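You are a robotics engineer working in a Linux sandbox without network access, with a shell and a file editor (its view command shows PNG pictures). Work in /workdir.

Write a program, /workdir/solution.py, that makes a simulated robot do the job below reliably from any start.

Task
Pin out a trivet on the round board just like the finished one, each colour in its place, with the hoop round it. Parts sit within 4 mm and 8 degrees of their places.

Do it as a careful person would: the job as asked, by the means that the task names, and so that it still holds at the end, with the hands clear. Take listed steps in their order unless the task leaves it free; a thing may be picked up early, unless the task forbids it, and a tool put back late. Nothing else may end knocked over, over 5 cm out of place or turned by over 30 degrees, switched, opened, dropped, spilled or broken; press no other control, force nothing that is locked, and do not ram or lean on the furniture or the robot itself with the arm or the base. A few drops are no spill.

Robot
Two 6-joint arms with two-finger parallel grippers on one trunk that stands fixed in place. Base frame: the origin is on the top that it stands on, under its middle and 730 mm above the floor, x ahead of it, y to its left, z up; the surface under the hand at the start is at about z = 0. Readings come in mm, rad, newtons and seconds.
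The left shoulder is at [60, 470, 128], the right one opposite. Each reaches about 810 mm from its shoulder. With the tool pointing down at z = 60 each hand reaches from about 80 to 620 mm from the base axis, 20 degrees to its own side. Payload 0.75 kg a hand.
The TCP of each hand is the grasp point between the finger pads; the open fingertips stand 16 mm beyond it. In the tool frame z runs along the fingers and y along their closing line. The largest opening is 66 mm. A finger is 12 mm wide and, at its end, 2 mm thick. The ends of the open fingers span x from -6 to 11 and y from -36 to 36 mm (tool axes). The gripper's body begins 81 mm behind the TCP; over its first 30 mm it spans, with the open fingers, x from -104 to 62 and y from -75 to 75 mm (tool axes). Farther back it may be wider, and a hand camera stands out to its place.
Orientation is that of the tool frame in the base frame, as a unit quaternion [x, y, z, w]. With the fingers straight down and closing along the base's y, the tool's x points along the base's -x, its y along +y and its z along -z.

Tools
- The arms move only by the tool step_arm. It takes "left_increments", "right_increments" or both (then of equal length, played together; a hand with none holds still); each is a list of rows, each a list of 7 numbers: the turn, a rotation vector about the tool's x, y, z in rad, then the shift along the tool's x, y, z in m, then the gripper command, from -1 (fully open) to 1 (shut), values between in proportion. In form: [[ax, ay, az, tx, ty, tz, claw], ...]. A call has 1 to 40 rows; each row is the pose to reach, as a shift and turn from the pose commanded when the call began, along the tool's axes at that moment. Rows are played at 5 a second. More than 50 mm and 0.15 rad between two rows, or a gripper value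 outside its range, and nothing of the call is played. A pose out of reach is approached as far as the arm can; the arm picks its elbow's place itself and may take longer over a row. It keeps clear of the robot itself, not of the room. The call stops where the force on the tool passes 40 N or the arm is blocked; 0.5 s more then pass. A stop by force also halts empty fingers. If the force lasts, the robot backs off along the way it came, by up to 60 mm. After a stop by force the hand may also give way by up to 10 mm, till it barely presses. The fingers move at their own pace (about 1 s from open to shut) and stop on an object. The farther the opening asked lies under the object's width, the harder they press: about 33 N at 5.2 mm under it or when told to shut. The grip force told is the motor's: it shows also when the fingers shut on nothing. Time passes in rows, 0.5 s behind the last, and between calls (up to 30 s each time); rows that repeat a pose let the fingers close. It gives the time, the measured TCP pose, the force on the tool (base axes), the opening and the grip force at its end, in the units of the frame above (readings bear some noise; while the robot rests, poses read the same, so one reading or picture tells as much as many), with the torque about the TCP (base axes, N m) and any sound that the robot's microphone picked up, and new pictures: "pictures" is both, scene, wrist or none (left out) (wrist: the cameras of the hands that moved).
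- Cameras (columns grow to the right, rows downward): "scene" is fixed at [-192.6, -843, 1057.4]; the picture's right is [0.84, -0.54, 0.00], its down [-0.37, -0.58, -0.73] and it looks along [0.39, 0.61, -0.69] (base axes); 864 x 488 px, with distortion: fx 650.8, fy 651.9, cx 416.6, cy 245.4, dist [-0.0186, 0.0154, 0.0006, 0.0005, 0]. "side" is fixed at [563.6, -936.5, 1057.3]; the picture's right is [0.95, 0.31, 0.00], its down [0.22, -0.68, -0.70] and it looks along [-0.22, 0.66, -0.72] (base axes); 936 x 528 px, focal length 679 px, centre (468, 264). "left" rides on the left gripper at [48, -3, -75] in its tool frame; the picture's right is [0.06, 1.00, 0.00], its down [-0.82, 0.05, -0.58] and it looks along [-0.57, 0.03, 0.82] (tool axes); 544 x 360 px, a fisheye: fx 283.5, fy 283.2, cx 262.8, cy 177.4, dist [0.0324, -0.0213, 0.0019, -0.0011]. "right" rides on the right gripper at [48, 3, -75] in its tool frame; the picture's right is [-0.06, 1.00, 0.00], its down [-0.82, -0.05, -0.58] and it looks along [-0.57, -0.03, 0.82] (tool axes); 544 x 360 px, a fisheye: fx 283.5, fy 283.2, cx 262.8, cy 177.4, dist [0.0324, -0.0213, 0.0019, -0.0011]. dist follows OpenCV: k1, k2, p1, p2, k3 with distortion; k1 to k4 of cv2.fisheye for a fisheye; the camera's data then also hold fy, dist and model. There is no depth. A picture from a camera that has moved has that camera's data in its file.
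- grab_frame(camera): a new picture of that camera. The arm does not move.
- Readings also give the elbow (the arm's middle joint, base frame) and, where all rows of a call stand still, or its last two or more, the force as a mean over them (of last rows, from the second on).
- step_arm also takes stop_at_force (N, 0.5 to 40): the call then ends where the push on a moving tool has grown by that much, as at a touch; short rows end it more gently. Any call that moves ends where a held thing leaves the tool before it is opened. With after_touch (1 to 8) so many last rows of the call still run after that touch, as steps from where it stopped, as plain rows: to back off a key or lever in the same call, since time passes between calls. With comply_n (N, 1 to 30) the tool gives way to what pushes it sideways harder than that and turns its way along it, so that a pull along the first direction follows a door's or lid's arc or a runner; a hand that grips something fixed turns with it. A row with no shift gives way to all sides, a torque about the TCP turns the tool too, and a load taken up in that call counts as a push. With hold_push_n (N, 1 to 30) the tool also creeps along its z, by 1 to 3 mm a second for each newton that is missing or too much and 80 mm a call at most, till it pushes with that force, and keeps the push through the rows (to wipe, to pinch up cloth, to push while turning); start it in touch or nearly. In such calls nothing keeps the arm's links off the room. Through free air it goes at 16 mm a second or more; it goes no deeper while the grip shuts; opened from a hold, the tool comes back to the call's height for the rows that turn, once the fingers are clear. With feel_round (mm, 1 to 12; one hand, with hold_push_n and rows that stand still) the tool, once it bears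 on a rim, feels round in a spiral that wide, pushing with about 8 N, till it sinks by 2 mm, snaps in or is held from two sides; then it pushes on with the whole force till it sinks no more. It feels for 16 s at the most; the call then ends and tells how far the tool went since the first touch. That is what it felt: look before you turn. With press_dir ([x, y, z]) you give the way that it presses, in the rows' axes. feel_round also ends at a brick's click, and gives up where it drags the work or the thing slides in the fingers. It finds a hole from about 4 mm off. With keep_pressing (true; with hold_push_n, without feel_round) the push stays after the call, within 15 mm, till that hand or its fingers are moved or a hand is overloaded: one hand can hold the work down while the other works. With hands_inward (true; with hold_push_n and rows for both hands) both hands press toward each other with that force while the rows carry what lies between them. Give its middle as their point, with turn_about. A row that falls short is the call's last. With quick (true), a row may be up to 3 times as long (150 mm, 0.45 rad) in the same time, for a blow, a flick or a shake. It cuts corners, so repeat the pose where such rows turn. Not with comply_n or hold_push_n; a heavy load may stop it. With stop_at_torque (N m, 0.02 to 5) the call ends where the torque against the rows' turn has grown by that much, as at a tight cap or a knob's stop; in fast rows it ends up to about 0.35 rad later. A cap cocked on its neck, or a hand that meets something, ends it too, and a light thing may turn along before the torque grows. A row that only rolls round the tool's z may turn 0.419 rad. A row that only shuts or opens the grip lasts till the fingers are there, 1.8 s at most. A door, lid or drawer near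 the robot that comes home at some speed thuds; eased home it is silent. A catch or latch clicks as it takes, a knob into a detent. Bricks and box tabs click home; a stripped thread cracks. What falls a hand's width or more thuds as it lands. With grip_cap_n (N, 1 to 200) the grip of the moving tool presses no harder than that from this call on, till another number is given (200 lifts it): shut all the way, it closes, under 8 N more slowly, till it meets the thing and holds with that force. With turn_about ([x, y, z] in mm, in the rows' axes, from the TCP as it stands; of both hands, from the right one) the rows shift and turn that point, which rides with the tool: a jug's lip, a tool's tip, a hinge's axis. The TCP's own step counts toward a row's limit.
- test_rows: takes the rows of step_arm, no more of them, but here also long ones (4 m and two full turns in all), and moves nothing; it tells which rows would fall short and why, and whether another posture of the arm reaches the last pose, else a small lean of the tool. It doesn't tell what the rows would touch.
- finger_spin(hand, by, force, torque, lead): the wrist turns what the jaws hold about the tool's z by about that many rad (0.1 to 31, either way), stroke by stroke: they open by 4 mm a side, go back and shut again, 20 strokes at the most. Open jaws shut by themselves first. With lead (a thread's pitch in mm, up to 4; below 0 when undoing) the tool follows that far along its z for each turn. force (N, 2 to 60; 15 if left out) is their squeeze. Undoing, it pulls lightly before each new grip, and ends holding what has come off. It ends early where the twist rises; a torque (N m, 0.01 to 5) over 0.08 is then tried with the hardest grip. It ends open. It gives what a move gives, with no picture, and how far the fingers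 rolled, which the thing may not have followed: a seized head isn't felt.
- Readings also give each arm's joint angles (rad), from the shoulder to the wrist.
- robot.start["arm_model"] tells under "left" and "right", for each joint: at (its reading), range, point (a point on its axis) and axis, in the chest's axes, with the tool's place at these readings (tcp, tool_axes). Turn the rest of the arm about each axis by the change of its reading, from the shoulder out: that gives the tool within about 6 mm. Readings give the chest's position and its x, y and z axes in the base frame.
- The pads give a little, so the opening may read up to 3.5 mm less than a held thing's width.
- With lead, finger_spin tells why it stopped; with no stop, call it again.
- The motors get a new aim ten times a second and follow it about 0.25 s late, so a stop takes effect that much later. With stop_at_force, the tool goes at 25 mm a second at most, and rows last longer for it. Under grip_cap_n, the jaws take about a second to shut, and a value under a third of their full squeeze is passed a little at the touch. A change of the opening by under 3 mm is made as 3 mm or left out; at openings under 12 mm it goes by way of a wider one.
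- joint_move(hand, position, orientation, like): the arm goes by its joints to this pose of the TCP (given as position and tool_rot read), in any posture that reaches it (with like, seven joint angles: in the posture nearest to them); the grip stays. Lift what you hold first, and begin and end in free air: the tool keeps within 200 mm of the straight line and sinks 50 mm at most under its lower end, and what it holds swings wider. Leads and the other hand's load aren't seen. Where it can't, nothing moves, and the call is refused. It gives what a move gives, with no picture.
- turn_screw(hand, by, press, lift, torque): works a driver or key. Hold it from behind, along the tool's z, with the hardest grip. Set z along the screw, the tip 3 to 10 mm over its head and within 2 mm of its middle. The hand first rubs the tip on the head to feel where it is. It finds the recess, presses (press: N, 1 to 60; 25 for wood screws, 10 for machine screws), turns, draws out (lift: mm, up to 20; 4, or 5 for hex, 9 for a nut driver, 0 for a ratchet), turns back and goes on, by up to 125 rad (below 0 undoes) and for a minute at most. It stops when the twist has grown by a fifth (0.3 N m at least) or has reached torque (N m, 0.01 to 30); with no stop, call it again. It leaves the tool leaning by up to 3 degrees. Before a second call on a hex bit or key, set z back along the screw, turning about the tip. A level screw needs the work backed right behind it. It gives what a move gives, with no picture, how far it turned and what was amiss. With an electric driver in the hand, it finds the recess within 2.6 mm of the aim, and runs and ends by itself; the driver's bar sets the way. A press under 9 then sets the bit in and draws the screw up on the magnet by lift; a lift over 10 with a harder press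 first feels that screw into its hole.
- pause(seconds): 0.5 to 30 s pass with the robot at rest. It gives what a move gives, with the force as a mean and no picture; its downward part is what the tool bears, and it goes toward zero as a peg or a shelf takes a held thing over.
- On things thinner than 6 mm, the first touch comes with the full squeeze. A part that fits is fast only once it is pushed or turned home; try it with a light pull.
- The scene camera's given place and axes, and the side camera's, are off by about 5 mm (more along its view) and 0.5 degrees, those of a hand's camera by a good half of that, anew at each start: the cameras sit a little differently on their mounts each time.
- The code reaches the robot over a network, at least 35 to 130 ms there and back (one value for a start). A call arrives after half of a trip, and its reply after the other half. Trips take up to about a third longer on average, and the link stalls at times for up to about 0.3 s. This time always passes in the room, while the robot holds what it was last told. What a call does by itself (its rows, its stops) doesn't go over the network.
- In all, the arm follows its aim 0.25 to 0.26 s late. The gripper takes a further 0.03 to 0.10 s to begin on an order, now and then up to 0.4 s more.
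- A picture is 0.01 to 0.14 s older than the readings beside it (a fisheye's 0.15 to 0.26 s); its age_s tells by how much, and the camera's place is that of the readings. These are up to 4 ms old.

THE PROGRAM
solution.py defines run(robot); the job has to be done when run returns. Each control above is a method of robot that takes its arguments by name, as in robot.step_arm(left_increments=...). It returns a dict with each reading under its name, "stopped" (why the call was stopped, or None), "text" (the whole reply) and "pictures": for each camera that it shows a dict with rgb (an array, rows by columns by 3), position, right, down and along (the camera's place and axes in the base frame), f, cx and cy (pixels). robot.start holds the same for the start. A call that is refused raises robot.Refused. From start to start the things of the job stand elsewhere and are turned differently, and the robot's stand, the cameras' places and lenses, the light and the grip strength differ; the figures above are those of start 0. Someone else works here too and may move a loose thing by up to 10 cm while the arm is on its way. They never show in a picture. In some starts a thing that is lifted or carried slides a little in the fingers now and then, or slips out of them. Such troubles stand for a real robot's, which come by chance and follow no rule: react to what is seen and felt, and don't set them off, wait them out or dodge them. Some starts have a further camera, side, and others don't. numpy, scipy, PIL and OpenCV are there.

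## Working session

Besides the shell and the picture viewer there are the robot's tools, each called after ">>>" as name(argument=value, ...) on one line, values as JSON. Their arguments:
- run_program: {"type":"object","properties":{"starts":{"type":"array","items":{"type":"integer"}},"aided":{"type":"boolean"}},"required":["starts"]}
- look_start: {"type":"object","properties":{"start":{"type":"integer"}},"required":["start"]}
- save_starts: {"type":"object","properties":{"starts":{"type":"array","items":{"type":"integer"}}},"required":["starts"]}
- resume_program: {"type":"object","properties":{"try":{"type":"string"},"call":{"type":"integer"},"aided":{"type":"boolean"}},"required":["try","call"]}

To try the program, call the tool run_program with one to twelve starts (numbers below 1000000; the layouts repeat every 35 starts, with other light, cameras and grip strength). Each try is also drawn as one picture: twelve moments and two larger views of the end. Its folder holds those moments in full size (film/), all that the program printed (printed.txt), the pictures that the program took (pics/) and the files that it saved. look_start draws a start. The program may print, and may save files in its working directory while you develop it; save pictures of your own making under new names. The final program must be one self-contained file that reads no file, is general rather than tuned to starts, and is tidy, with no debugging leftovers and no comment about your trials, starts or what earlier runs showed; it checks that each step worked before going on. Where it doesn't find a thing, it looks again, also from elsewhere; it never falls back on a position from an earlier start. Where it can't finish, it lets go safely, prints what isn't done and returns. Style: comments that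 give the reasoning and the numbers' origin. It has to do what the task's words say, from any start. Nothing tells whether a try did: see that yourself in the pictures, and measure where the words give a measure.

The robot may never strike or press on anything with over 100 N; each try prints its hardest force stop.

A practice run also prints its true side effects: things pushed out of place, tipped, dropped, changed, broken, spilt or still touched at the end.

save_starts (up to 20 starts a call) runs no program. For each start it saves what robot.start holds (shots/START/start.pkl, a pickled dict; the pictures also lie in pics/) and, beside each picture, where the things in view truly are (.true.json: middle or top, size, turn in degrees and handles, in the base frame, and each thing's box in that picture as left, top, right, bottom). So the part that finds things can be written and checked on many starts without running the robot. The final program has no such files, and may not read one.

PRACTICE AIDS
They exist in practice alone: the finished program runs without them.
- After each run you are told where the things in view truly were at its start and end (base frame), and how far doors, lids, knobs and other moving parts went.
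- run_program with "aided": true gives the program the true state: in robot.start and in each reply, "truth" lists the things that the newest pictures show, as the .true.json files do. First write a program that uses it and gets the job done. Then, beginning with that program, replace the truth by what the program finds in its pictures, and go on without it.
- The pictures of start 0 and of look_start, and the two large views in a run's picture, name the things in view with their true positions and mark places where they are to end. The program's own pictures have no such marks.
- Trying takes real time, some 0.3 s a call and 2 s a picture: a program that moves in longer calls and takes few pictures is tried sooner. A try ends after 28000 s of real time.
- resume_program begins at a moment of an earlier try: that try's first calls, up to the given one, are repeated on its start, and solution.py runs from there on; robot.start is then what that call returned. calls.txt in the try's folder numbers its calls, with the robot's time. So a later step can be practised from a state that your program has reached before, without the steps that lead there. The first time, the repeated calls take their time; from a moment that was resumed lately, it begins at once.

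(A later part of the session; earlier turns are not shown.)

```bash
cd /workdir; wc -l src/*.py dev/*.py; cat src/p1_base.py
```

```text
   181 src/p1_base.py
   237 src/p2_arm.py
   198 src/p3_board.py
   269 src/p4_parts.py
   137 src/p5_room.py
    21 dev/an1.py
    20 dev/an10.py
    12 dev/an2.py
    21 dev/an3.py
    12 dev/an4.py
    28 dev/an5.py
    39 dev/an6.py
    34 dev/an7.py
    34 dev/an8.py
    43 dev/an9.py
    85 dev/board.py
     4 dev/build.py
    29 dev/c1.py
    21 dev/c2.py
    19 dev/c3.py
    19 dev/c4.py
    39 dev/cam.py
    38 dev/exp1.py
    28 dev/exp2.py
    90 dev/exp3.py
    92 dev/exp4.py
    35 dev/explib.py
    37 dev/explib2.py
    19 dev/f1.py
    14 dev/f2.py
    18 dev/f3.py
    11 dev/f4.py
    24 dev/f5.py
    23 dev/f6.py
    19 dev/g1.py
    12 dev/g2.py
    32 dev/kin.py
    11 dev/lib.py
    17 dev/logwrap.py
    26 dev/recal.py
    17 dev/replay.py
     9 dev/sheet.py
     4 dev/t1.py
    11 dev/t2.py
    18 dev/t3.py
    24 dev/t4.py
    22 dev/x_parts.py
  2153 total
"""Pin out a trivet on the round board like the finished one, and lay the hoop round it.

All lengths are in mm and all angles in rad; places are in the base frame unless a name says otherwise.
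"""
import itertools

import cv2
import numpy as np
from scipy.optimize import linear_sum_assignment

UP = np.array([0.0, 0.0, 1.0])
DEG = np.pi / 180


class Trouble(Exception):
    """A step did not work out; the message says which."""


# ---------------------------------------------------------------- geometry

def rot(vector):
    return cv2.Rodrigues(np.asarray(vector, float))[0]


def rotvec(R):
    return cv2.Rodrigues(np.ascontiguousarray(R))[0].ravel()


def nearest_rotation(M):
    u, _, v = np.linalg.svd(M)
    return u @ v


def from_quaternion(q):
    q = np.asarray(q, float)
    return rot(unit(q[:3]) * 2 * np.arctan2(norm(q[:3]), q[3]))


def norm(v):
    return np.linalg.norm(v, axis=-1)


def unit(v):
    v = np.asarray(v, float)
    return v / (norm(v)[..., None] + 1e-12)


def wrap(angle):
    return (angle + np.pi) % (2 * np.pi) - np.pi


def heading(angle):
    return np.stack([np.cos(angle), np.sin(angle), np.zeros_like(angle, float)], -1)


def bearing(v):
    return np.arctan2(v[..., 1], v[..., 0])


def turn_between(a, b):
    """The shortest rotation that takes direction a to direction b."""
    axis = np.cross(a, b)
    return rot(unit(axis) * np.arctan2(norm(axis), np.dot(a, b)))


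def pointing(yaw, tilt=0.0, roll=0.0):
    """Tool axes with the fingers down and the camera looking along yaw; tilt swings the fingertips that way."""
    return rot([0, 0, yaw]) @ rot([0, -tilt, 0]) @ rot([roll, 0, 0]) @ np.diag([-1.0, 1.0, -1.0])


def solve(misfit, x, scale, rounds=5):
    """Least squares by Gauss and Newton from x; a misfit beyond scale counts for less.

    Returns x, its information matrix and the misfits.
    """
    for _ in range(rounds):
        error = misfit(x)
        slopes = np.array([misfit(x + step) - error for step in np.eye(len(x)) * 1e-4]).T / 1e-4
        step = np.zeros(len(x))
        for _ in range(8):
            weighted = slopes.T / np.hypot(1, (error + slopes @ step) / scale) ** 1.5
            information = weighted @ slopes + 1e-9 * np.eye(len(x))
            step = np.linalg.solve(information, -weighted @ error)
        x = x + step
        if np.abs(step).max() < 0.01:
            break
    return x, information, misfit(x)


# ---------------------------------------------------------------- pictures

def sample(image, uv):
    """The image's values at the pixels uv; NaN outside it."""
    flat = np.nan_to_num(np.asarray(uv, np.float32), nan=-9).reshape(-1, uv.shape[-2], 2)
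    out = cv2.remap(image, flat[..., 0], flat[..., 1], cv2.INTER_LINEAR,
                    borderMode=cv2.BORDER_CONSTANT, borderValue=(np.nan,) * 4)
    return out.reshape(uv.shape[:-1] + image.shape[2:])


def peaks(score):
    """For each row: where it is greatest, to a fraction of a sample, and that value."""
    k = np.clip(score.argmax(1), 1, score.shape[1] - 2)
    before, top, after = (score[np.arange(len(k)), k + d] for d in (-1, 0, 1))
    return k + np.clip(0.5 * (before - after) / np.minimum(before - 2 * top + after, -1e-6), -1, 1), top


class View:
    """One picture with its camera's place p and axes R (columns: right, down, along)."""

    def __init__(self, picture):
        self.rgb = np.asarray(picture["rgb"]).astype(np.float32)
        self.p = np.array(picture["position"], float)
        self.R = nearest_rotation(np.array([picture["right"], picture["down"], picture["along"]], float).T)
        self.f = np.array([picture["f"], picture.get("fy", picture["f"])], float)
        self.c = np.array([picture["cx"], picture["cy"]], float)
        self.fisheye = picture.get("model") == "fisheye"
        self.k = np.array(picture.get("dist", np.zeros(5)), float)
        self.hidden = np.zeros(self.rgb.shape[:2], np.uint8)

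    def pixels(self, Q):
        """Pixels of points given in the camera's own axes (OpenCV's lens models)."""
        k = self.k
        if self.fisheye:
            r = np.hypot(Q[..., 0], Q[..., 1]) + 1e-9
            t = np.arctan2(r, Q[..., 2])
            t2 = np.minimum(t * t, 2.0)     # the polynomial folds back beyond the picture's corners
            bent = t * (1 + t2 * (k[0] + t2 * (k[1] + t2 * (k[2] + t2 * k[3]))))
            return Q[..., :2] * (bent / r)[..., None] * self.f + self.c
        depth = np.maximum(Q[..., 2], 1e-3)
        x, y = Q[..., 0] / depth, Q[..., 1] / depth
        r2 = np.minimum(x * x + y * y, 2.0)
        g = 1 + r2 * (k[0] + r2 * (k[1] + r2 * k[4]))
        return np.stack([x * g + 2 * k[2] * x * y + k[3] * (r2 + 2 * x * x),
                         y * g + k[2] * (r2 + 2 * y * y) + 2 * k[3] * x * y], -1) * self.f + self.c

    def project(self, P):
        return self.pixels((np.asarray(P, float) - self.p) @ self.R)

    def rays(self, uv):
        want = (np.asarray(uv, float) - self.c) / self.f
        m = want.copy()
        for _ in range(7):
            if self.fisheye:
                t = norm(m)[..., None] + 1e-9
                Q = np.concatenate([m * np.sin(t) / t, np.cos(t)], -1)
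            else:
                Q = np.concatenate([m, np.ones_like(m[..., :1])], -1)
            m = m + want - (self.pixels(Q) - self.c) / self.f
        return unit(Q) @ self.R.T

    def at_height(self, uv, z):
        d = self.rays(uv)
        return self.p + d * ((z - self.p[2]) / np.minimum(d[..., 2], -1e-3))[..., None]

    def cover(self, points, margin=2):
        """Marks the convex outline of these points as showing something else than is looked for."""
        hull = cv2.convexHull(np.clip(self.project(points), -3000, 3000).round().astype(np.int32))
        cv2.fillConvexPoly(self.hidden, hull, 1)
        cv2.polylines(self.hidden, [hull], True, 1, 2 * margin)

    def visible(self, blur=0.7):
        """The picture with its grain smoothed and NaN where it is hidden."""
        image = cv2.GaussianBlur(self.rgb, (0, 0), blur)
        image[self.hidden > 0] = np.nan
        return image

    def moved(self, step, pivot):
        """The same picture with the camera shifted by step[:3] and turned by step[3:] about the pivot."""
        view = self.copy(False)
        turn = rot(step[3:])
        view.p, view.R = pivot + step[:3] + turn @ (self.p - pivot), turn @ self.R
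        return view

    def copy(self, own_mask=True):
        view = object.__new__(View)
        view.__dict__.update(self.__dict__)
        if own_mask:
            view.hidden = self.hidden.copy()
        return view
```

```bash
cd /workdir; cat src/p2_arm.py
```

```text
# ---------------------------------------------------------------- arms

JOINTS = [0, 1, 3, 4, 5, 6]     # the third of the seven readings belongs to no joint
# How far each joint trails its aim through friction, measured by moving it to and fro.
FRICTION = np.array([1.3, 10.5, 7.0, 2.0, 3.0, 3.0]) * 1e-3
FULL_OPENING = 66.0
TIP = 16.0                      # the fingertips stand this far beyond the TCP
# Outline of one finger as the hand camera sees it: tool x, distance outward from the pad, tool z.
# It runs from the tip along the outer edge, round the knuckle and back along the inner edge.
FINGER_OUTLINE = np.array([[8.2, 0, 16], [8.2, 2.2, 16], [17.2, 22.7, -30], [22, 29, -36.5], [27, 200, -36.5],
                           [-100, 200, -56], [-100, 8, -58], [-20.8, 5.3, -36.5], [-1.6, 0, 16]])


class Arm:
    """One arm. Poses given to it and told by it are true ones: joint readings plus the calibrated offsets."""

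    def __init__(self, robot, side):
        self.robot, self.side = robot, side
        start = robot.start
        model = start["arm_model"][side]
        chest, axes = np.array(start["chest position"], float), np.array(start["chest axes"], float)
        self.at = np.array(model["at"])[JOINTS]
        self.limits = np.array(model["range"])[JOINTS]
        self.points = np.array(model["point"])[JOINTS] @ axes + chest
        self.axes = unit(np.array(model["axis"])[JOINTS] @ axes)
        self.tcp = np.array(model["tcp"]) @ axes + chest
        self.tool = nearest_rotation((np.array(model["tool_axes"]) @ axes).T)
        self.shoulder = self.points[1]
        self.hand_length = norm(self.tcp - self.points[4])
        self.reach = norm(self.points[2] - self.shoulder) + norm(self.points[4] - self.points[2])
        self.offsets, self.shift = np.zeros(6), np.zeros(3)     # of the joints and of the arm's foot
        self.sights, self.calibration = [], np.zeros(15)
        self.read(start)
        self.aim = self.q.copy()            # the joints of the pose last commanded, in terms of readings
        self.bias = np.zeros(6)             # the part of aim - reading that is not friction
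        self.claw = 1 - 2 * self.width / FULL_OPENING
        camera = View(start["pictures"][side] if side in start["pictures"] else
                      robot.grab_frame(camera=side)["pictures"][side])
        p, R = self.pose()
        self.mount = self.given_mount = (R.T @ (camera.p - p), R.T @ camera.R)

    # Kinematics.

    def frames(self, q):
        """The TCP, the tool's axes, and each joint's point and axis at the joint angles q."""
        R, t, points, axes = np.eye(3), self.shift, [], []
        for point, axis, angle in zip(self.points, self.axes, q - self.at):
            points.append(R @ point + t)
            axes.append(R @ axis)
            turn = rot(axis * angle)
            R, t = R @ turn, R @ (point - turn @ point) + t
        return R @ self.tcp + t, R @ self.tool, np.array(points), np.array(axes)

    def forward(self, q):
        return self.frames(q)[:2]

    def inverse(self, p, R, q):
        """Joint angles for the pose by Newton's method from q; None where it does not converge."""
        for _ in range(40):
            p1, R1, points, axes = self.frames(q)
            error = np.r_[p - p1, rotvec(R @ R1.T)]
            if norm(error[:3]) < 0.005 and norm(error[3:]) < 3e-5:
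                return q
            step = np.linalg.lstsq(np.vstack([np.cross(axes, p1 - points).T, axes.T]), error, rcond=None)[0]
            q = q + step * min(1, 0.4 / np.abs(step).max())
        return None

    def posture(self, p, R):
        """Joint angles (elbow up) that hold the pose with room to spare for corrections, or None."""
        wrist = p - R[:, 2] * self.hand_length - self.shoulder - self.shift
        if norm(wrist) > self.reach - 7:
            return None
        swing = wrap(bearing(wrist) - bearing(self.points[4] - self.shoulder))
        q = self.at.copy()
        q[0] += swing * self.axes[0, 2]
        roll = self.forward(q)[1].T @ R
        q[5] = wrap(q[5] + np.arctan2(roll[1, 0] - roll[0, 1], roll[0, 0] + roll[1, 1]) * (self.axes[5] @ self.tool[:, 2]))
        q = self.inverse(p, R, q)
        if q is None:
            return None
        read = q - self.offsets
        # A wrist that is nearly straight (fifth joint near zero) would spin its two roll joints.
        inside = (read > self.limits[:, 0] + 0.06).all() and (read < self.limits[:, 1] - 0.06).all() and read[4] > 0.25
        return q if inside else None

    def pose(self):
        return self.forward(self.joints())

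    def camera_pose(self, p, R):
        return p + R @ self.mount[0], R @ self.mount[1]

    # Readings and pictures.

    def read(self, reply):
        side = self.side
        coarse = np.array(reply[side + "_joint angles"], float)[JOINTS]
        # The TCP's reading is much finer than those of the joints, which come in steps of 0.1 degree.
        q = self.inverse(reply[side + "_position"] + self.shift, from_quaternion(reply[side + "_tool_rot"]), coarse)
        self.q = q if q is not None and np.abs(q - coarse).max() < 0.02 else coarse
        self.width = float(reply[side + "_width"])

    def view(self, reply):
        """The hand camera's picture, placed by the calibrated arm, with the fingers marked as hidden."""
        view = View(reply["pictures"][self.side])
        view.q, view.tool = self.q.copy(), self.pose()
        view.p, view.R = self.camera_pose(*view.tool)
        share = np.linspace(0, 1, 24)[:, None, None]
        outline = (FINGER_OUTLINE * (1 - share) + np.roll(FINGER_OUTLINE, -1, 0) * share).transpose(1, 0, 2).reshape(-1, 3)
        for side in (-1, 1):
            finger = (outline + [0, self.width / 2, 0]) * [1, side, 1]
            polygon = view.pixels((finger - self.mount[0]) @ self.mount[1]).round().astype(np.int32)
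            cv2.fillPoly(view.hidden, [polygon], 1)
            cv2.polylines(view.hidden, [polygon], True, 1, 7)
        return view

    def look(self):
        reply = self.robot.grab_frame(camera=self.side)
        return self.view(reply)

    # Motion.

    def play(self, aims, look=False, **options):
        """Commands these joint aims, one row each, and keeps track of where the command then stands."""
        aims = list(aims) + [aims[-1]] * (2 if look else 0)     # the picture is 0.26 s old: stand still for it
        reply = None
        while aims:
            batch, aims = aims[:40], aims[40:]
            p0, R0 = self.forward(self.aim)
            rows = [[*map(float, rotvec(R0.T @ R)), *map(float, R0.T @ (p - p0) / 1000), float(self.claw)]
                    for p, R in map(self.forward, batch)]
            if look and not aims:
                options["pictures"] = "wrist"
            try:
                reply = self.robot.step_arm(**{self.side + "_increments": rows}, **options)
            except self.robot.Refused as refusal:
                raise Trouble(f"the {self.side} arm refused a move: {refusal}")
            self.read(reply)
            self.aim = batch[-1].copy()
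            # Friction accounts for 0.03 rad at most; after a stop or a short row the command is where the arm is.
            fell_short = any("out of reach" in key for key in reply) or np.abs(self.aim - self.q).max() > 0.09
            if reply["stopped"] or fell_short:
                self.aim, self.bias = self.q.copy(), np.zeros(6)
                raise Trouble(f"the {self.side} arm was stopped: {reply['stopped'] or 'it fell short'}")
        return self.view(reply) if look else None

    def learn_bias(self, before, direction, gain):
        """A joint that has just slid trails by its friction, and no joint trails by more: the rest is bias."""
        lag = self.aim - self.q
        slid = (self.q - before) * direction > 0.001
        self.bias += gain * slid * (lag - direction * FRICTION - self.bias)
        self.bias = np.clip(self.bias, lag - 1.3 * FRICTION - 0.002, lag + 1.3 * FRICTION + 0.002)

    @staticmethod
    def shares(length, turn):
        """Parts of the way done after each row: 28 mm or 0.11 rad a row at most, easing in and out."""
        count = int(1.35 * max(length / 28, turn / 0.11)) + 2
        pace = np.minimum(1, np.sin(np.pi * (np.arange(count) + 0.5) / count) * 1.6)
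        return np.cumsum(pace) / pace.sum()

    def line(self, q, p1, R1):
        """Joint angles along the straight way from the posture q to a pose; None if it leaves the arm's reach."""
        p0, R0 = self.forward(q)
        turn, path = rotvec(R0.T @ R1), []
        for share in self.shares(norm(p1 - p0), norm(turn)):
            q = self.inverse(p0 + (p1 - p0) * share, R0 @ rot(turn * share), q)
            if q is None:
                return None
            path.append(q)
        return path

    def swing(self, q0, q1):
        """Joint angles along the way on which all joints turn evenly; it never leaves their ranges."""
        poses = [self.forward(q) for q in np.linspace(q0, q1, 7)]
        length = max(norm(b[0] - a[0]) for a, b in zip(poses, poses[1:])) * 6
        turn = max(norm(rotvec(a[1].T @ b[1])) for a, b in zip(poses, poses[1:])) * 6
        return [q0 + (q1 - q0) * share for share in self.shares(length, turn)]

    def joints(self):
        return self.q + self.offsets

    def follow(self, path, look=False):
        """Plays a path of true joint angles; each joint is led by its friction, the way it is going."""
        if path is None:
            raise Trouble(f"the {self.side} arm cannot reach its goal")
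        q = before = self.q
        aims, direction = [], np.clip((self.aim - self.q - self.bias) / FRICTION, -1, 1)
        for true in path:
            direction = np.clip(direction + (true - self.offsets - q) / 0.002, -1, 1)
            q = true - self.offsets
            aims.append(q + self.bias + direction * FRICTION)
        view = self.play(aims, look)
        self.learn_bias(before, np.trunc(direction), 0.4)
        return view

    def go(self, p, R, look=False):
        return self.follow(self.line(self.joints(), p, R), look)

    def nudge(self, point, goal, look=False):
        """A short move of a point of the tool (tool axes) by the first three joints: the wrist sticks and jumps."""
        q = self.q.copy()
        for _ in range(3):
            p, R, points, axes = self.frames(q + self.offsets)
            at = p + R @ point
            levers = np.cross(axes[:3], at - points[:3])
            q[:3] += np.linalg.solve(levers.T, goal - at)
        before, step = self.q, q - self.q
        # A joint that has under 0.2 mm to add is left alone, as is its slack.
        direction = np.sign(step) * np.r_[np.abs(step[:3]) * norm(levers) > 0.2, 0, 0, 0]
        # The slack is taken up first; a joint that already pushes the right way keeps that push.
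        first = self.aim + direction * np.maximum(0, direction * (before + self.bias - self.aim) + FRICTION)
        p, R = self.pose()
        count = int(np.clip(norm(goal - p - R @ point) / 1.1, 1, 6))    # about 5 mm a second gives the steadiest way
        view = self.play([first + step * np.abs(direction) * k / count for k in range(count + 1)], look)
        self.learn_bias(before, direction, 1.0)
        return view

    def place_of(self, point):
        p, R = self.pose()
        return p + R @ point

    def settle(self, point, goal, across=0.5, height=0.8, tries=5):
        """Nudges until the point is that close to the goal; tells whether it got there."""
        for attempt in range(tries + 1):
            error = goal - self.place_of(point)
            if norm(error[:2]) < across and abs(error[2]) < height:
                return True
            if attempt < tries:
                self.nudge(point, goal)
        return False

    def grip(self, opening, look=False):
        """Sets the opening; 0 shuts the fingers on what is between them. They need 1 s, and up to 0.5 s to begin."""
        rows = 4 + int(abs(opening - self.width) / FULL_OPENING * 5)
        self.claw = float(np.clip(1 - 2 * opening / FULL_OPENING, -1, 1))
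        return self.play([self.aim] * rows, look)
```

```bash
cd /workdir; cat src/p3_board.py
```

```text
# ---------------------------------------------------------------- the round board

# The board's make, measured in hand camera pictures from many sides.
BOARD_RADIUS, BOARD_HEIGHT, BOARD_CHAMFER = 105.7, 18.0, 1.1
PIN_HEIGHT, PIN_RADIUS, PIN_CONE = 19.8, 1.5, 2.5
SIXTHS = np.arange(6) * 60 * DEG
# The centre pin, six more for rosettes and six for beads, in the board's axes.
PINS = np.vstack([np.zeros(3), 57.15 * heading(SIXTHS + 30 * DEG), 75.2 * heading(SIXTHS)])
SCREWS = 99.6 * heading(SIXTHS) + 0.7 * UP
PIVOT = 100.0       # a camera's pose is varied about a point this far ahead of it, where the fingertips are


def ring(radius, z, count=12):
    return radius * heading(np.arange(count) * 2 * np.pi / count) + z * UP


PIN_SHAPE = np.vstack([ring(PIN_RADIUS, 0), ring(PIN_RADIUS, PIN_HEIGHT - PIN_CONE), ring(0.6, PIN_HEIGHT)])


def warmth(rgb):
    """Red against blue: about 0.27 on wood, 0 on white and below 0 on the table."""
    return (rgb[..., 0] - rgb[..., 2]) / (rgb.sum(-1) + 30)


def board_candidates(view):
    """(score, place) for the spots of the table that look most like a wooden disc of the board's size."""
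    cell = 5.0
    grid = np.stack([*np.meshgrid(np.arange(0, 750, cell), np.arange(-550, 550, cell), indexing="ij")], -1)
    grid = np.dstack([grid, np.full(grid.shape[:2], BOARD_HEIGHT)])
    rgb = sample(view.visible(), view.project(grid))
    # Dark pixels are arms, which tell nothing about what lies behind them.
    wood = np.nan_to_num(np.clip((warmth(rgb) - 0.1) / 0.05, -1, 1) * (rgb.sum(-1) > 200)).astype(np.float32)
    r = np.hypot(*np.meshgrid(*[np.arange(-28, 29) * cell] * 2))
    inside, outside = (r < BOARD_RADIUS - 6) * (0.3 + r / BOARD_RADIUS), (r > BOARD_RADIUS + 6) & (r < BOARD_RADIUS + 28)
    kernel = inside / inside.sum() - outside / outside.sum()
    score = cv2.filter2D(wood, -1, kernel.astype(np.float32) / 2, borderType=cv2.BORDER_CONSTANT)
    found = []
    for _ in range(2):
        best = np.unravel_index(score.argmax(), score.shape)
        found.append((float(score[best]), grid[best]))
        score[norm(grid - grid[best]) < BOARD_RADIUS] = -1
    return found


class Board:
    """The round board: the middle of its top, and its turn."""

    def __init__(self, centre, yaw=0.0):
        self.centre, self.yaw = np.array(centre, float), yaw

    def world(self, local):
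        return self.centre + local @ rot([0, 0, self.yaw]).T

    def rim_marks(self, view, image, reach):
        """Points of the rim with the pixel where wood gives way to table, up to reach pixels from where expected."""
        out = heading(np.arange(0, 360, 2) * DEG)
        # Where the board's side faces the camera its outline is the foot, which lies in shade and counts for less.
        foot = out @ (view.p - self.centre) > BOARD_RADIUS
        P = self.centre + out * BOARD_RADIUS - np.where(foot, BOARD_HEIGHT, BOARD_CHAMFER)[:, None] * UP
        uv = view.project(P)
        along = unit(view.project(P + 0.1 * np.cross(UP, out)) - uv)
        normal = along[:, ::-1] * [1, -1]
        normal *= np.sign(((view.project(P + out) - uv) * normal).sum(1))[:, None]
        steps = np.arange(-reach - 3, reach + 3.01, 0.5)
        line = uv[:, None] + normal[:, None] * steps[:, None]
        rgb = np.mean([sample(image, line + k * along[:, None]) for k in (-1.5, 0, 1.5)], 0)
        red = rgb[..., 0] - rgb[..., 2]
        at, _ = peaks(np.nan_to_num(red[:, 4:-8] - red[:, 8:-4]))
        rows, k = np.arange(len(P)), at.round().astype(int)
        inner, outer = rgb[rows, k], rgb[rows, k + 12]
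        good = (warmth(inner) > 0.1) & (warmth(outer) < warmth(inner) - 0.15) & (outer.sum(1) > 150)
        seen = uv + normal * (at / 2 - reach)[:, None]
        return [(P[good], seen[good], normal[good] * np.where(foot, 0.15, 0.5)[good, None])]

    @staticmethod
    def brass(view):
        """High on the pins: they are darker than the wood in blue more than in red, which the grain is not."""
        return 0.5 * np.log(view.rgb[..., 0] + 15) - np.log(view.rgb[..., 2] + 15)

    def pin_marks(self, view, brass, reach, pins):
        """The middle of each of these pins, with the pixel where a drawing of the pin matches best."""
        marks = []
        for foot in self.world(PINS[pins]):
            outline = view.project(foot + PIN_SHAPE)
            low, high = np.floor(outline.min(0) - 3).astype(int), np.ceil(outline.max(0) + 4).astype(int)
            if (low < reach).any() or (high + reach > brass.shape[::-1]).any():
                continue
            drawing = np.zeros((high - low)[::-1] * 4, np.uint8)
            hull = cv2.convexHull(((outline - low + 0.5) * 4 - 0.5).astype(np.float32))
            cv2.fillConvexPoly(drawing, (hull * 16).round().astype(np.int32), 255, cv2.LINE_8, 4)
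            drawing = cv2.resize(drawing.astype(np.float32), tuple(map(int, high - low)), interpolation=cv2.INTER_AREA)
            drawing = cv2.GaussianBlur(drawing, (0, 0), 0.9)
            if view.hidden[low[1]:high[1], low[0]:high[0]][drawing > 1].any():
                continue
            match = cv2.matchTemplate(brass[low[1] - reach:high[1] + reach, low[0] - reach:high[0] + reach],
                                      drawing, cv2.TM_CCOEFF_NORMED)
            y, x = np.unravel_index(match.argmax(), match.shape)
            if match[y, x] < 0.72 or not (0 < x < 2 * reach and 0 < y < 2 * reach):
                continue
            m = match[y - 1:y + 2, x - 1:x + 2].astype(float)
            twist = (m[2, 2] + m[0, 0] - m[0, 2] - m[2, 0]) / 4
            bend = np.array([[m[1, 2] + m[1, 0] - 2 * m[1, 1], twist], [twist, m[2, 1] + m[0, 1] - 2 * m[1, 1]]])
            fine = np.linalg.lstsq(bend, [(m[1, 0] - m[1, 2]) / 2, (m[0, 1] - m[2, 1]) / 2], rcond=None)[0]
            middle = foot + UP * PIN_HEIGHT / 2
            marks.append(point_mark(middle, view.project(middle) + np.clip(fine, -1, 1) + [x - reach, y - reach], 1.0))
        return marks

    def screw_marks(self, view, image):
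        """Each screw head in view, with the middle of its grey patch in the wood."""
        steps = np.arange(-4.5, 4.51, 0.25)
        patch = np.stack([*np.meshgrid(steps, steps), np.zeros((len(steps),) * 2)], -1)
        patch = patch[norm(patch) < 4.5]
        marks = []
        for screw in self.world(SCREWS):
            rgb = sample(image, view.project(screw + patch))
            if not np.isfinite(rgb).all():
                continue
            grey = -warmth(rgb)
            low, high = np.percentile(grey, [15, 85])
            weight = np.clip((grey - low) / (high - low + 1e-6), 0.3, 0.7) - 0.3
            if high - low > 0.08 and weight[norm(patch) > 4.1].mean() < 0.08:
                marks.append(point_mark(screw, view.project(screw + weight @ patch / weight.sum()), 0.6))
        return marks

    def locate_camera(self, view, reaches, spread, pins=slice(None)):
        """The view with its camera's pose refitted to rim, pins and screws, and how many pins and screws it used.

        reaches: the search width in pixels of each round; spread: how far off (mm, rad) the pose may be.
        """
        image, brass, step, spots = view.visible(), self.brass(view), np.zeros(6), []
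        sigma = np.repeat(spread, 3)
        pivot = view.p + view.R[:, 2] * PIVOT
        for reach in reaches:
            now = view.moved(step, pivot)
            spots = self.pin_marks(now, brass, reach + 2, pins) if reach <= 10 else []
            spots += self.screw_marks(now, image) if reach <= 3 else []
            P, seen, weight = map(np.concatenate, zip(*self.rim_marks(now, image, reach), *spots))

            def misfit(x):
                # Marks are good to about 0.3 px.
                return np.r_[((view.moved(x * sigma, pivot).project(P) - seen) * weight).sum(1), 0.3 * x]

            x, information, _ = solve(misfit, step / sigma, 0.5, 3)
            step = x * sigma
        view = view.moved(step, pivot)
        view.covariance = np.linalg.inv(information / 0.3 ** 2) * np.outer(sigma, sigma)
        return view, sum(norm(view.project(P[0]) - seen[0]) < 1.2 for P, seen, _ in spots)

    def turn_seen(self, view):
        """The turn, within 30 degrees of its own, at which the pins show best in this view."""
        brass = self.brass(view)
        ridge = cv2.GaussianBlur(brass, (0, 0), 1.5) - cv2.GaussianBlur(brass, (0, 0), 6)
        ridge[cv2.dilate(view.hidden, np.ones((13, 13), np.uint8)) > 0] = 0
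        ridge = cv2.dilate(np.clip(ridge, 0, 0.15), np.ones((5, 5), np.uint8))
        turns = np.arange(-30, 30) * DEG
        P = np.array([Board(self.centre, self.yaw + turn).world(PINS[1:]) for turn in turns]) + UP * PIN_HEIGHT / 2
        return turns[np.nan_to_num(sample(ridge, view.project(P))).sum(1).argmax()]


def point_mark(point, pixel, weight):
    return np.array([point, point]), np.array([pixel, pixel]), np.eye(2) * weight


class Sight:
    """A hand camera's pose in the board's axes, with the joint readings that go with it."""

    def __init__(self, view, board):
        turn = rot([0, 0, board.yaw])
        self.q, self.R = view.q, turn.T @ view.R
        self.pivot = turn.T @ (view.p - board.centre) + self.R[:, 2] * PIVOT
        both = np.kron(np.eye(2), turn)
        # The gears' play adds about 0.3 mm and 1.5 mrad to the doubt that the picture leaves.
        doubt = both.T @ view.covariance @ both + np.diag([0.3] * 3 + [0.0015] * 3) ** 2
        self.weights = np.linalg.cholesky(np.linalg.inv(doubt)).T

    def misfit(self, arm, board):
        turn = rot([0, 0, -board.yaw])
        p, R = arm.camera_pose(*arm.forward(self.q + arm.offsets))
        return self.weights @ np.r_[turn @ (p + R[:, 2] * PIVOT - board.centre) - self.pivot, rotvec(turn @ R @ self.R.T)]


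def calibrate(arms, board):
    """Fits the arms' joint offsets, feet and camera mounts, and the board's place, to the arms' sights of it."""
    # Expected sizes: joints off by some degrees, the foot by some mm, the camera by 3 mm and 0.3 degrees.
    sigma = np.r_[[4 * DEG] * 6, 6, 6, 2, [3.0] * 3, [0.35 * DEG] * 3]
    arms = [arm for arm in arms if arm.sights]

    def misfit(x):
        board.centre, board.yaw = np.r_[x[:2], BOARD_HEIGHT], x[2] / 100
        for arm, own in zip(arms, x[3:].reshape(-1, len(sigma))):
            arm.calibration, (arm.offsets, arm.shift, shift, turn) = own.copy(), np.split(own * sigma, [6, 9, 12])
            arm.mount = (arm.given_mount[0] + shift, rot(turn) @ arm.given_mount[1])
        return np.concatenate([sight.misfit(arm, board) for arm in arms for sight in arm.sights] + [x[3:]])

    start = np.concatenate([board.centre[:2], [board.yaw * 100]] + [arm.calibration for arm in arms])
    solve(misfit, start, 3.0)
```

```bash
cd /workdir; cat src/p4_parts.py
```

```text
# ---------------------------------------------------------------- rosettes, beads and the hoop

class Kind:
    """A kind of part, as a solid of revolution; profile holds (radius, height) of the upper half of its section."""

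    def __init__(self, name, roughness, sure, profile):
        self.name, self.roughness, self.sure = name, roughness, sure
        self.section = np.array([(r, side * z) for r, z in profile for side in (-1, 1)])
        self.radius, self.half = self.section.max(0)
        self.surface = np.vstack([ring(r, z, 72) for r, z in self.section])


# Sections fitted to the outlines in hand camera pictures; the weave makes the outline ripple by the roughness.
ROSETTE = Kind("rosette", 0.35, 0.72, [(27.6, 0.8), (26.9, 2.2), (25.3, 3)])
BEAD = Kind("bead", 0.1, 0.85, [(9.5, 0), (9.5, 2), (9.4, 3.5), (9.05, 4.9), (8.3, 6.1), (7.3, 7.1), (6, 7.5)])
HOOP = Kind("hoop", 0.2, 0.7, [(87, 5.5), (87.8, 7), (89.5, 7.5), (91.2, 7), (92, 5.5)])
BORE_RADIUS, BORE_MOUTH = 2.6, 6.85     # where a bead's bore begins to look dark


def opponent(rgb):
    """Lightness and two colour differences; these count double, as shadows change them least."""
    r, g, b = np.moveaxis(rgb, -1, 0)
    return np.stack([(r + g + b) / 3, 1.5 * (r - b), 2 * g - r - b], -1)


def doubt(shift, turn):
    """The covariance of a pose that may be off by so much along and about each axis."""
    return np.diag(np.r_[np.ones(3) * shift, np.ones(3) * turn] ** 2)


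class Part:
    """A part's middle and axis, with the covariance of their shift and turn."""

    def __init__(self, kind, colour, centre, axis=UP, covariance=None):
        self.kind, self.colour, self.centre, self.axis = kind, colour, np.array(centre, float), unit(axis)
        self.covariance = doubt(1, 0.02) if covariance is None else covariance
        self.swell = self.match = self.seen = 0.0    # the share of the visible outline that lay on an edge; the share visible

    def __str__(self):
        return f"{self.colour} {self.kind.name}"

    def placed(self, p, R):
        """This part, given in the frame (p, R), in the outer frame."""
        both = np.kron(np.eye(2), R)
        return Part(self.kind, self.colour, p + R @ self.centre, R @ self.axis, both @ self.covariance @ both.T)

    def within(self, p, R):
        return self.placed(-R.T @ p, R.T)

    def tilt(self):
        return np.arccos(min(1.0, abs(self.axis[2])))

    def points(self, local):
        return self.centre + local @ turn_between(UP, self.axis).T

    def outline(self, view):
        """Points of the part that lie on its outline in this view, and for each a direction out of the part."""
        if self.kind is HOOP:
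            out = ring(1, 0, 120)
            P = self.points(out[:, None] * HOOP.section[:, :1] + UP * HOOP.section[:, 1:])
            across = unit(np.cross(self.points(np.cross(UP, out)) - self.centre, P.mean(1) - view.p))
            extent, rows = ((P - view.p) * across[:, None]).sum(2), np.arange(len(P))
            return np.vstack([P[rows, extent.argmax(1)], P[rows, extent.argmin(1)]]), np.vstack([across, -across])
        P, sight = self.points(self.kind.surface), unit(self.centre - view.p)
        across = ring(1, 0, 72) @ turn_between(UP, sight).T
        return P[((P - view.p) @ across.T / ((P - view.p) @ sight)[:, None]).argmax(0)], across

    def edge_marks(self, view, image, reach):
        """The outline's points with the pixels and normals of the picture's edges, up to reach pixels away."""
        P, across = self.outline(view)
        uv = view.project(P)
        tangent = unit(view.project(P + 0.1 * np.cross(across, unit(P - view.p))) - uv)
        normal = tangent[:, ::-1] * [1, -1]
        normal *= np.sign(((view.project(P + 0.1 * across) - uv) * normal).sum(1))[:, None]
        line = uv[:, None] + normal[:, None] * np.arange(-reach - 1, reach + 4.01, 0.5)[:, None]
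        colour = np.mean([sample(image, line + k * tangent[:, None]) for k in (-1, 0, 1)], 0)
        change = norm(opponent(colour[:, 4:] - colour[:, :-4]))
        # The outline has an even ground outside it, which the edges within the weave have not.
        edge = change[:, :-6] - 0.6 * np.nan_to_num(np.maximum(change[:, 6:] - 8, 0))
        level = 20 + 0.15 * np.nan_to_num(colour[:, 2:-8].mean(2))
        strength = np.nan_to_num(np.tanh(np.maximum(edge, 0) / level))
        # First the whole outline is shifted and swollen to where it meets most edges; then each point looks round it.
        steps = np.arange(-reach, reach + 0.1, max(1, reach / 8))
        trials = np.array(list(itertools.product(steps, steps, steps[np.abs(steps) <= reach / 3])))
        offset = trials[:, :2] @ normal.T + trials[:, 2:]
        index = np.clip((offset + reach) * 2, 0, 4 * reach).round().astype(int)
        votes = (strength[np.arange(len(P)), index] * (np.abs(offset) <= reach)).sum(1) - 0.5 * norm(trials) / reach
        near = np.exp(-0.5 * ((np.arange(4 * reach + 1) / 2 - reach - offset[votes.argmax(), :, None]) / (1.5 + reach / 4)) ** 2)
        k = np.clip((np.nan_to_num(edge) * near).argmax(1), 1, 4 * reach - 1)
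        rows = np.arange(len(P))
        around = change[rows[:, None], k[:, None] + [-1, 0, 1]]
        visible = np.isfinite(change[:, 2 * reach - 2:2 * reach + 3]).all(1)
        good = np.isfinite(around).all(1) & (strength[rows, k] > 0.25)
        at = k + peaks(np.nan_to_num(around))[0] - 1
        return P[good], (uv + normal * (at / 2 - reach)[:, None])[good], normal[good], visible

    def bore_mark(self, view, reach):
        """The mouth of a bead's bore with the pixel of the dark spot that matches it; None if none shows."""
        facing = self.axis * np.sign(self.axis @ (view.p - self.centre))
        mouth = self.centre + facing * BORE_MOUTH
        if facing @ unit(view.p - mouth) < 0.35:
            return None
        uv = view.project(mouth)
        rim = view.project(mouth + ring(BORE_RADIUS, 0) @ turn_between(UP, facing).T) - uv
        spots = uv + np.stack(np.meshgrid(*[np.arange(-reach, reach + 0.1, 0.5)] * 2), -1)
        light = np.log(view.visible().sum(2) + 30)
        inside, outside = (sample(light, spots[:, :, None] + rim * k) for k in (0.7, 1.35))
        contrast = np.nan_to_num(np.sort(outside - inside, -1)[..., :9].mean(-1))
        if contrast.max() < 0.07:
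            return None
        weight = np.maximum(contrast - 0.8 * contrast.max(), 0)
        return mouth, (spots * weight[..., None]).sum((0, 1)) / weight.sum()

    def fit(self, view, slack, reaches=(8, 3, 2), swell=None):
        """The part refitted to this view; slack is the covariance of what may have changed since the last one.

        Blur, glare and the weave swell the outline by some pixels; swell gives them where they are known.
        """
        image, x = view.visible(), np.zeros(7)
        root = np.linalg.cholesky(self.covariance + slack + doubt(1e-3, 1e-5))
        rough = np.hypot(0.45, self.kind.roughness * view.f[0] / norm(self.centre - view.p))
        swell, rough = (0.0, rough) if swell is None else (swell, 0.25)
        part = self
        for reach in reaches:
            P, seen, normal, visible = part.edge_marks(view, image, reach)
            edges = len(P)
            bore = part.bore_mark(view, reach + 2) if self.kind is BEAD and reach <= 4 else None
            if bore:
                P, seen, normal = (np.vstack(pair) for pair in zip((P, seen, normal), point_mark(*bore, 2.0)))
            arms = (P - part.centre) @ rot(root[3:] @ x[:6])

            def misfit(x):
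                step = root @ x[:6]
                error = ((view.project(self.centre + step[:3] + arms @ rot(step[3:]).T) - seen) * normal).sum(1)
                error[:edges] += swell + rough * x[6]
                return np.r_[error, x]      # neighbouring marks err alike, so each counts as good to 1 px only

            x, information, error = solve(misfit, x, 0.7, 3)
            step = root @ x[:6]
            part = Part(self.kind, self.colour, self.centre + step[:3], rot(step[3:]) @ self.axis,
                        root @ np.linalg.inv(information)[:6, :6] @ root.T)
        part.seen, part.swell = visible.mean(), swell + rough * x[6]
        part.match = min(1.0, np.exp(-0.5 * (error[:edges] / (0.3 + 0.6 * rough)) ** 2).sum() / max(visible.sum(), 12))
        # A bead that faces the camera has to show its bore.
        if self.kind is BEAD and abs(part.axis @ unit(view.p - part.centre)) > 0.65:
            part.match *= 1.0 if bore and norm(error[edges:edges + 2]) < 2.5 else 0.6
        return part

    def study(self, views):
        """The pose that suits all these views best; it is tried upright first, then tilted every way."""
        tilts = {BEAD: (35, 65, 90), ROSETTE: (18, 36, 55), HOOP: (7, 14)}[self.kind]
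        axes = [self.axis] + [UP * np.cos(tilt * DEG) + way for tilt in tilts for way in ring(np.sin(tilt * DEG), 0, 8)]
        best = None
        for axis in axes:
            part, matches = Part(self.kind, self.colour, self.centre, axis, doubt([4, 4, 8], tilts[0] * DEG / 2)), []
            for view in views:
                part = part.fit(view, doubt(0.7, 0.005), (18, 7, 3, 2))
                matches.append(part.match)
            part.match = np.mean(matches) / 2 + min(matches) / 2
            if best is None or part.match > best.match + 0.02:
                best = part
            if best.match > self.kind.sure:
                break
        return best

    def told(self, rows, values, sigmas):
        """The part, given that these rows of its pose (shift, then turn) have to change by values, give or take."""
        gain = self.covariance[:, rows] @ np.linalg.inv(self.covariance[np.ix_(rows, rows)] + np.diag(np.square(sigmas)))
        step = gain @ values
        part = Part(self.kind, self.colour, self.centre + step[:3], rot(step[3:]) @ self.axis,
                    self.covariance - gain @ self.covariance[rows])
        part.match = self.match
        return part

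    def colour_seen(self, view):
        """The name of the colour that this view shows in the part's place; None if no part has that colour."""
        facing = unit(view.p - self.centre)
        if self.kind is HOOP:
            return "striped"
        if self.kind is BEAD:
            P = self.centre + np.vstack([ring(r, 0) for r in (4.5, 6, 7.5)]) @ turn_between(UP, facing).T
        else:
            P = self.points(np.vstack([ring(r, np.sign(self.axis @ facing) * 3, 30) for r in (8, 13, 17, 20, 23)]))
        rgb = sample(view.visible(0.4), view.project(P))
        rgb = rgb[np.isfinite(rgb[:, 0])]
        if len(rgb) < len(P) / 3:
            return None
        # Each picture has an exposure of its own, so lightness is taken against the picture's bright parts.
        dark, light = np.percentile(rgb.mean(1), [25, 80]) / np.percentile(view.rgb[::4, ::4].mean(2), 85)
        r, g, b = np.median(rgb, 0) + 10
        self.stats = (dark, light, (g - r) / (g + r), (g - b) / (g + b))
        if self.kind is BEAD:
            if g > 1.22 * r and g > 1.1 * b:
                return "green"
            return "cream" if light > 0.55 and 0.97 * b < r < 1.45 * b else None
        if r > 1.6 * g:
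            return "red"
        if light < 0.5:
            return "black"
        return None if r < b else "striped" if light > 1.45 * dark else "cream"


def on_table(P):
    """Whether places lie on the robot's table; the next table has hoops and bands that are no part of the job."""
    return (P[..., 0] > -90) & (P[..., 0] < 740) & (np.abs(P[..., 1]) < 570)


def spot_discs(view, kind, height):
    """(score, part) for the discs of this kind's size that are greener, paler, redder or darker than all round them."""
    r, g, b = np.moveaxis(np.log(view.visible(0.7) + 20), -1, 0)
    pale = np.minimum(np.minimum(r, g), b)
    image = np.dstack([1.5 * (g - np.maximum(r, b)), pale] if kind is BEAD else [r - g, 2 * pale, -np.maximum(r, b)])
    uv = np.stack(np.meshgrid(*[np.arange(0.0, n, 2) for n in image.shape[1::-1]]), -1)
    centres = view.at_height(uv, height)
    sight = unit(centres - view.p)
    # A bead looks round from all sides; a rosette is taken to lie flat.
    u = unit(np.cross(sight, UP + 1e-6))
    du, dw = (view.project(centres + e) - uv for e in (u, np.cross(u, sight if kind is BEAD else UP)))
    circle = ring(kind.radius, 0, 16)
    offsets = du[:, :, None] * circle[:, :1] + dw[:, :, None] * circle[:, 1:2]

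    def round_each(scale):
        return sample(image, (uv[:, :, None] + scale * offsets).reshape(len(uv), -1, 2)).reshape(*offsets.shape[:3], -1)

    inside = np.sort(round_each(0.7), 2)
    outside = -np.sort(-round_each(1.1 + 1.5 / kind.radius + 2 / norm(offsets)[..., None]), 2)
    level = inside[:, :, 2:7].mean(2)
    if kind is ROSETTE:
        level[..., 2] = inside[:, :, 8:14, 2].mean(2)       # only half of the striped one is dark
    contrast = (level - outside[:, :, 1:3].mean(2)).max(-1)
    usable = np.isfinite(outside[:, :, 10, 0]) & (sight[..., 2] < -0.6) & on_table(centres) & (norm(dw) > 0.55)
    score = cv2.GaussianBlur(np.nan_to_num(contrast * usable).clip(0).astype(np.float32), (0, 0), 0.6)
    found = []
    while score.max() > 0.08 and len(found) < 16:
        best = np.unravel_index(score.argmax(), score.shape)
        near = norm(centres - centres[best]) < 1.5 * kind.radius
        weight = np.maximum(score - 0.5 * score[best], 0) * near
        middle = np.tensordot(weight, centres, 2) / weight.sum()
        found.append((float(score[best]), Part(kind, None, middle, UP, doubt([3, 3, 8], 0.03))))
        score[near] = 0
    return found


def stripes(view):
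    """1 where light and dark lie close together, as on the hoop, and 0 on even ground."""
    light, window = np.log(cv2.GaussianBlur(view.rgb.sum(2), (0, 0), 0.6) + 60), np.ones((5, 5), np.uint8)
    image = np.clip((cv2.dilate(light, window) - cv2.erode(light, window) - 0.15) / 0.55, 0, 1)
    image[view.hidden > 0] = np.nan
    return image


def spot_hoop(view, height):
    """(score, part) for the best ring of stripes that has the hoop's size and even ground round it."""
    cell = 3.0
    x, y = np.meshgrid(np.arange(-90, 740, cell), np.arange(-600, 600, cell), indexing="ij")
    grid = np.dstack([x, y, np.full(x.shape, height)])
    busy = sample(stripes(view), view.project(grid))
    shown = (np.isfinite(busy) & (unit(grid - view.p)[..., 2] < -0.45)).astype(np.float32)
    r = np.hypot(*np.meshgrid(*[np.arange(-40, 41) * cell] * 2))

    def mean_on(radius):
        band = (np.abs(r - radius) < cell).astype(np.float32)
        total, share = (cv2.filter2D(image, -1, band / band.sum(), borderType=cv2.BORDER_CONSTANT)
                        for image in (np.nan_to_num(busy) * shown, shown))
        return total / np.maximum(share, 0.6)

    score = mean_on(HOOP.radius - 2.5) - mean_on(HOOP.radius + 16)
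    best = np.unravel_index(score.argmax(), score.shape)
    return [(float(score[best]), Part(HOOP, None, grid[best], UP, doubt([3, 3, 8], 0.03)))] if score[best] > 0.35 else []
```

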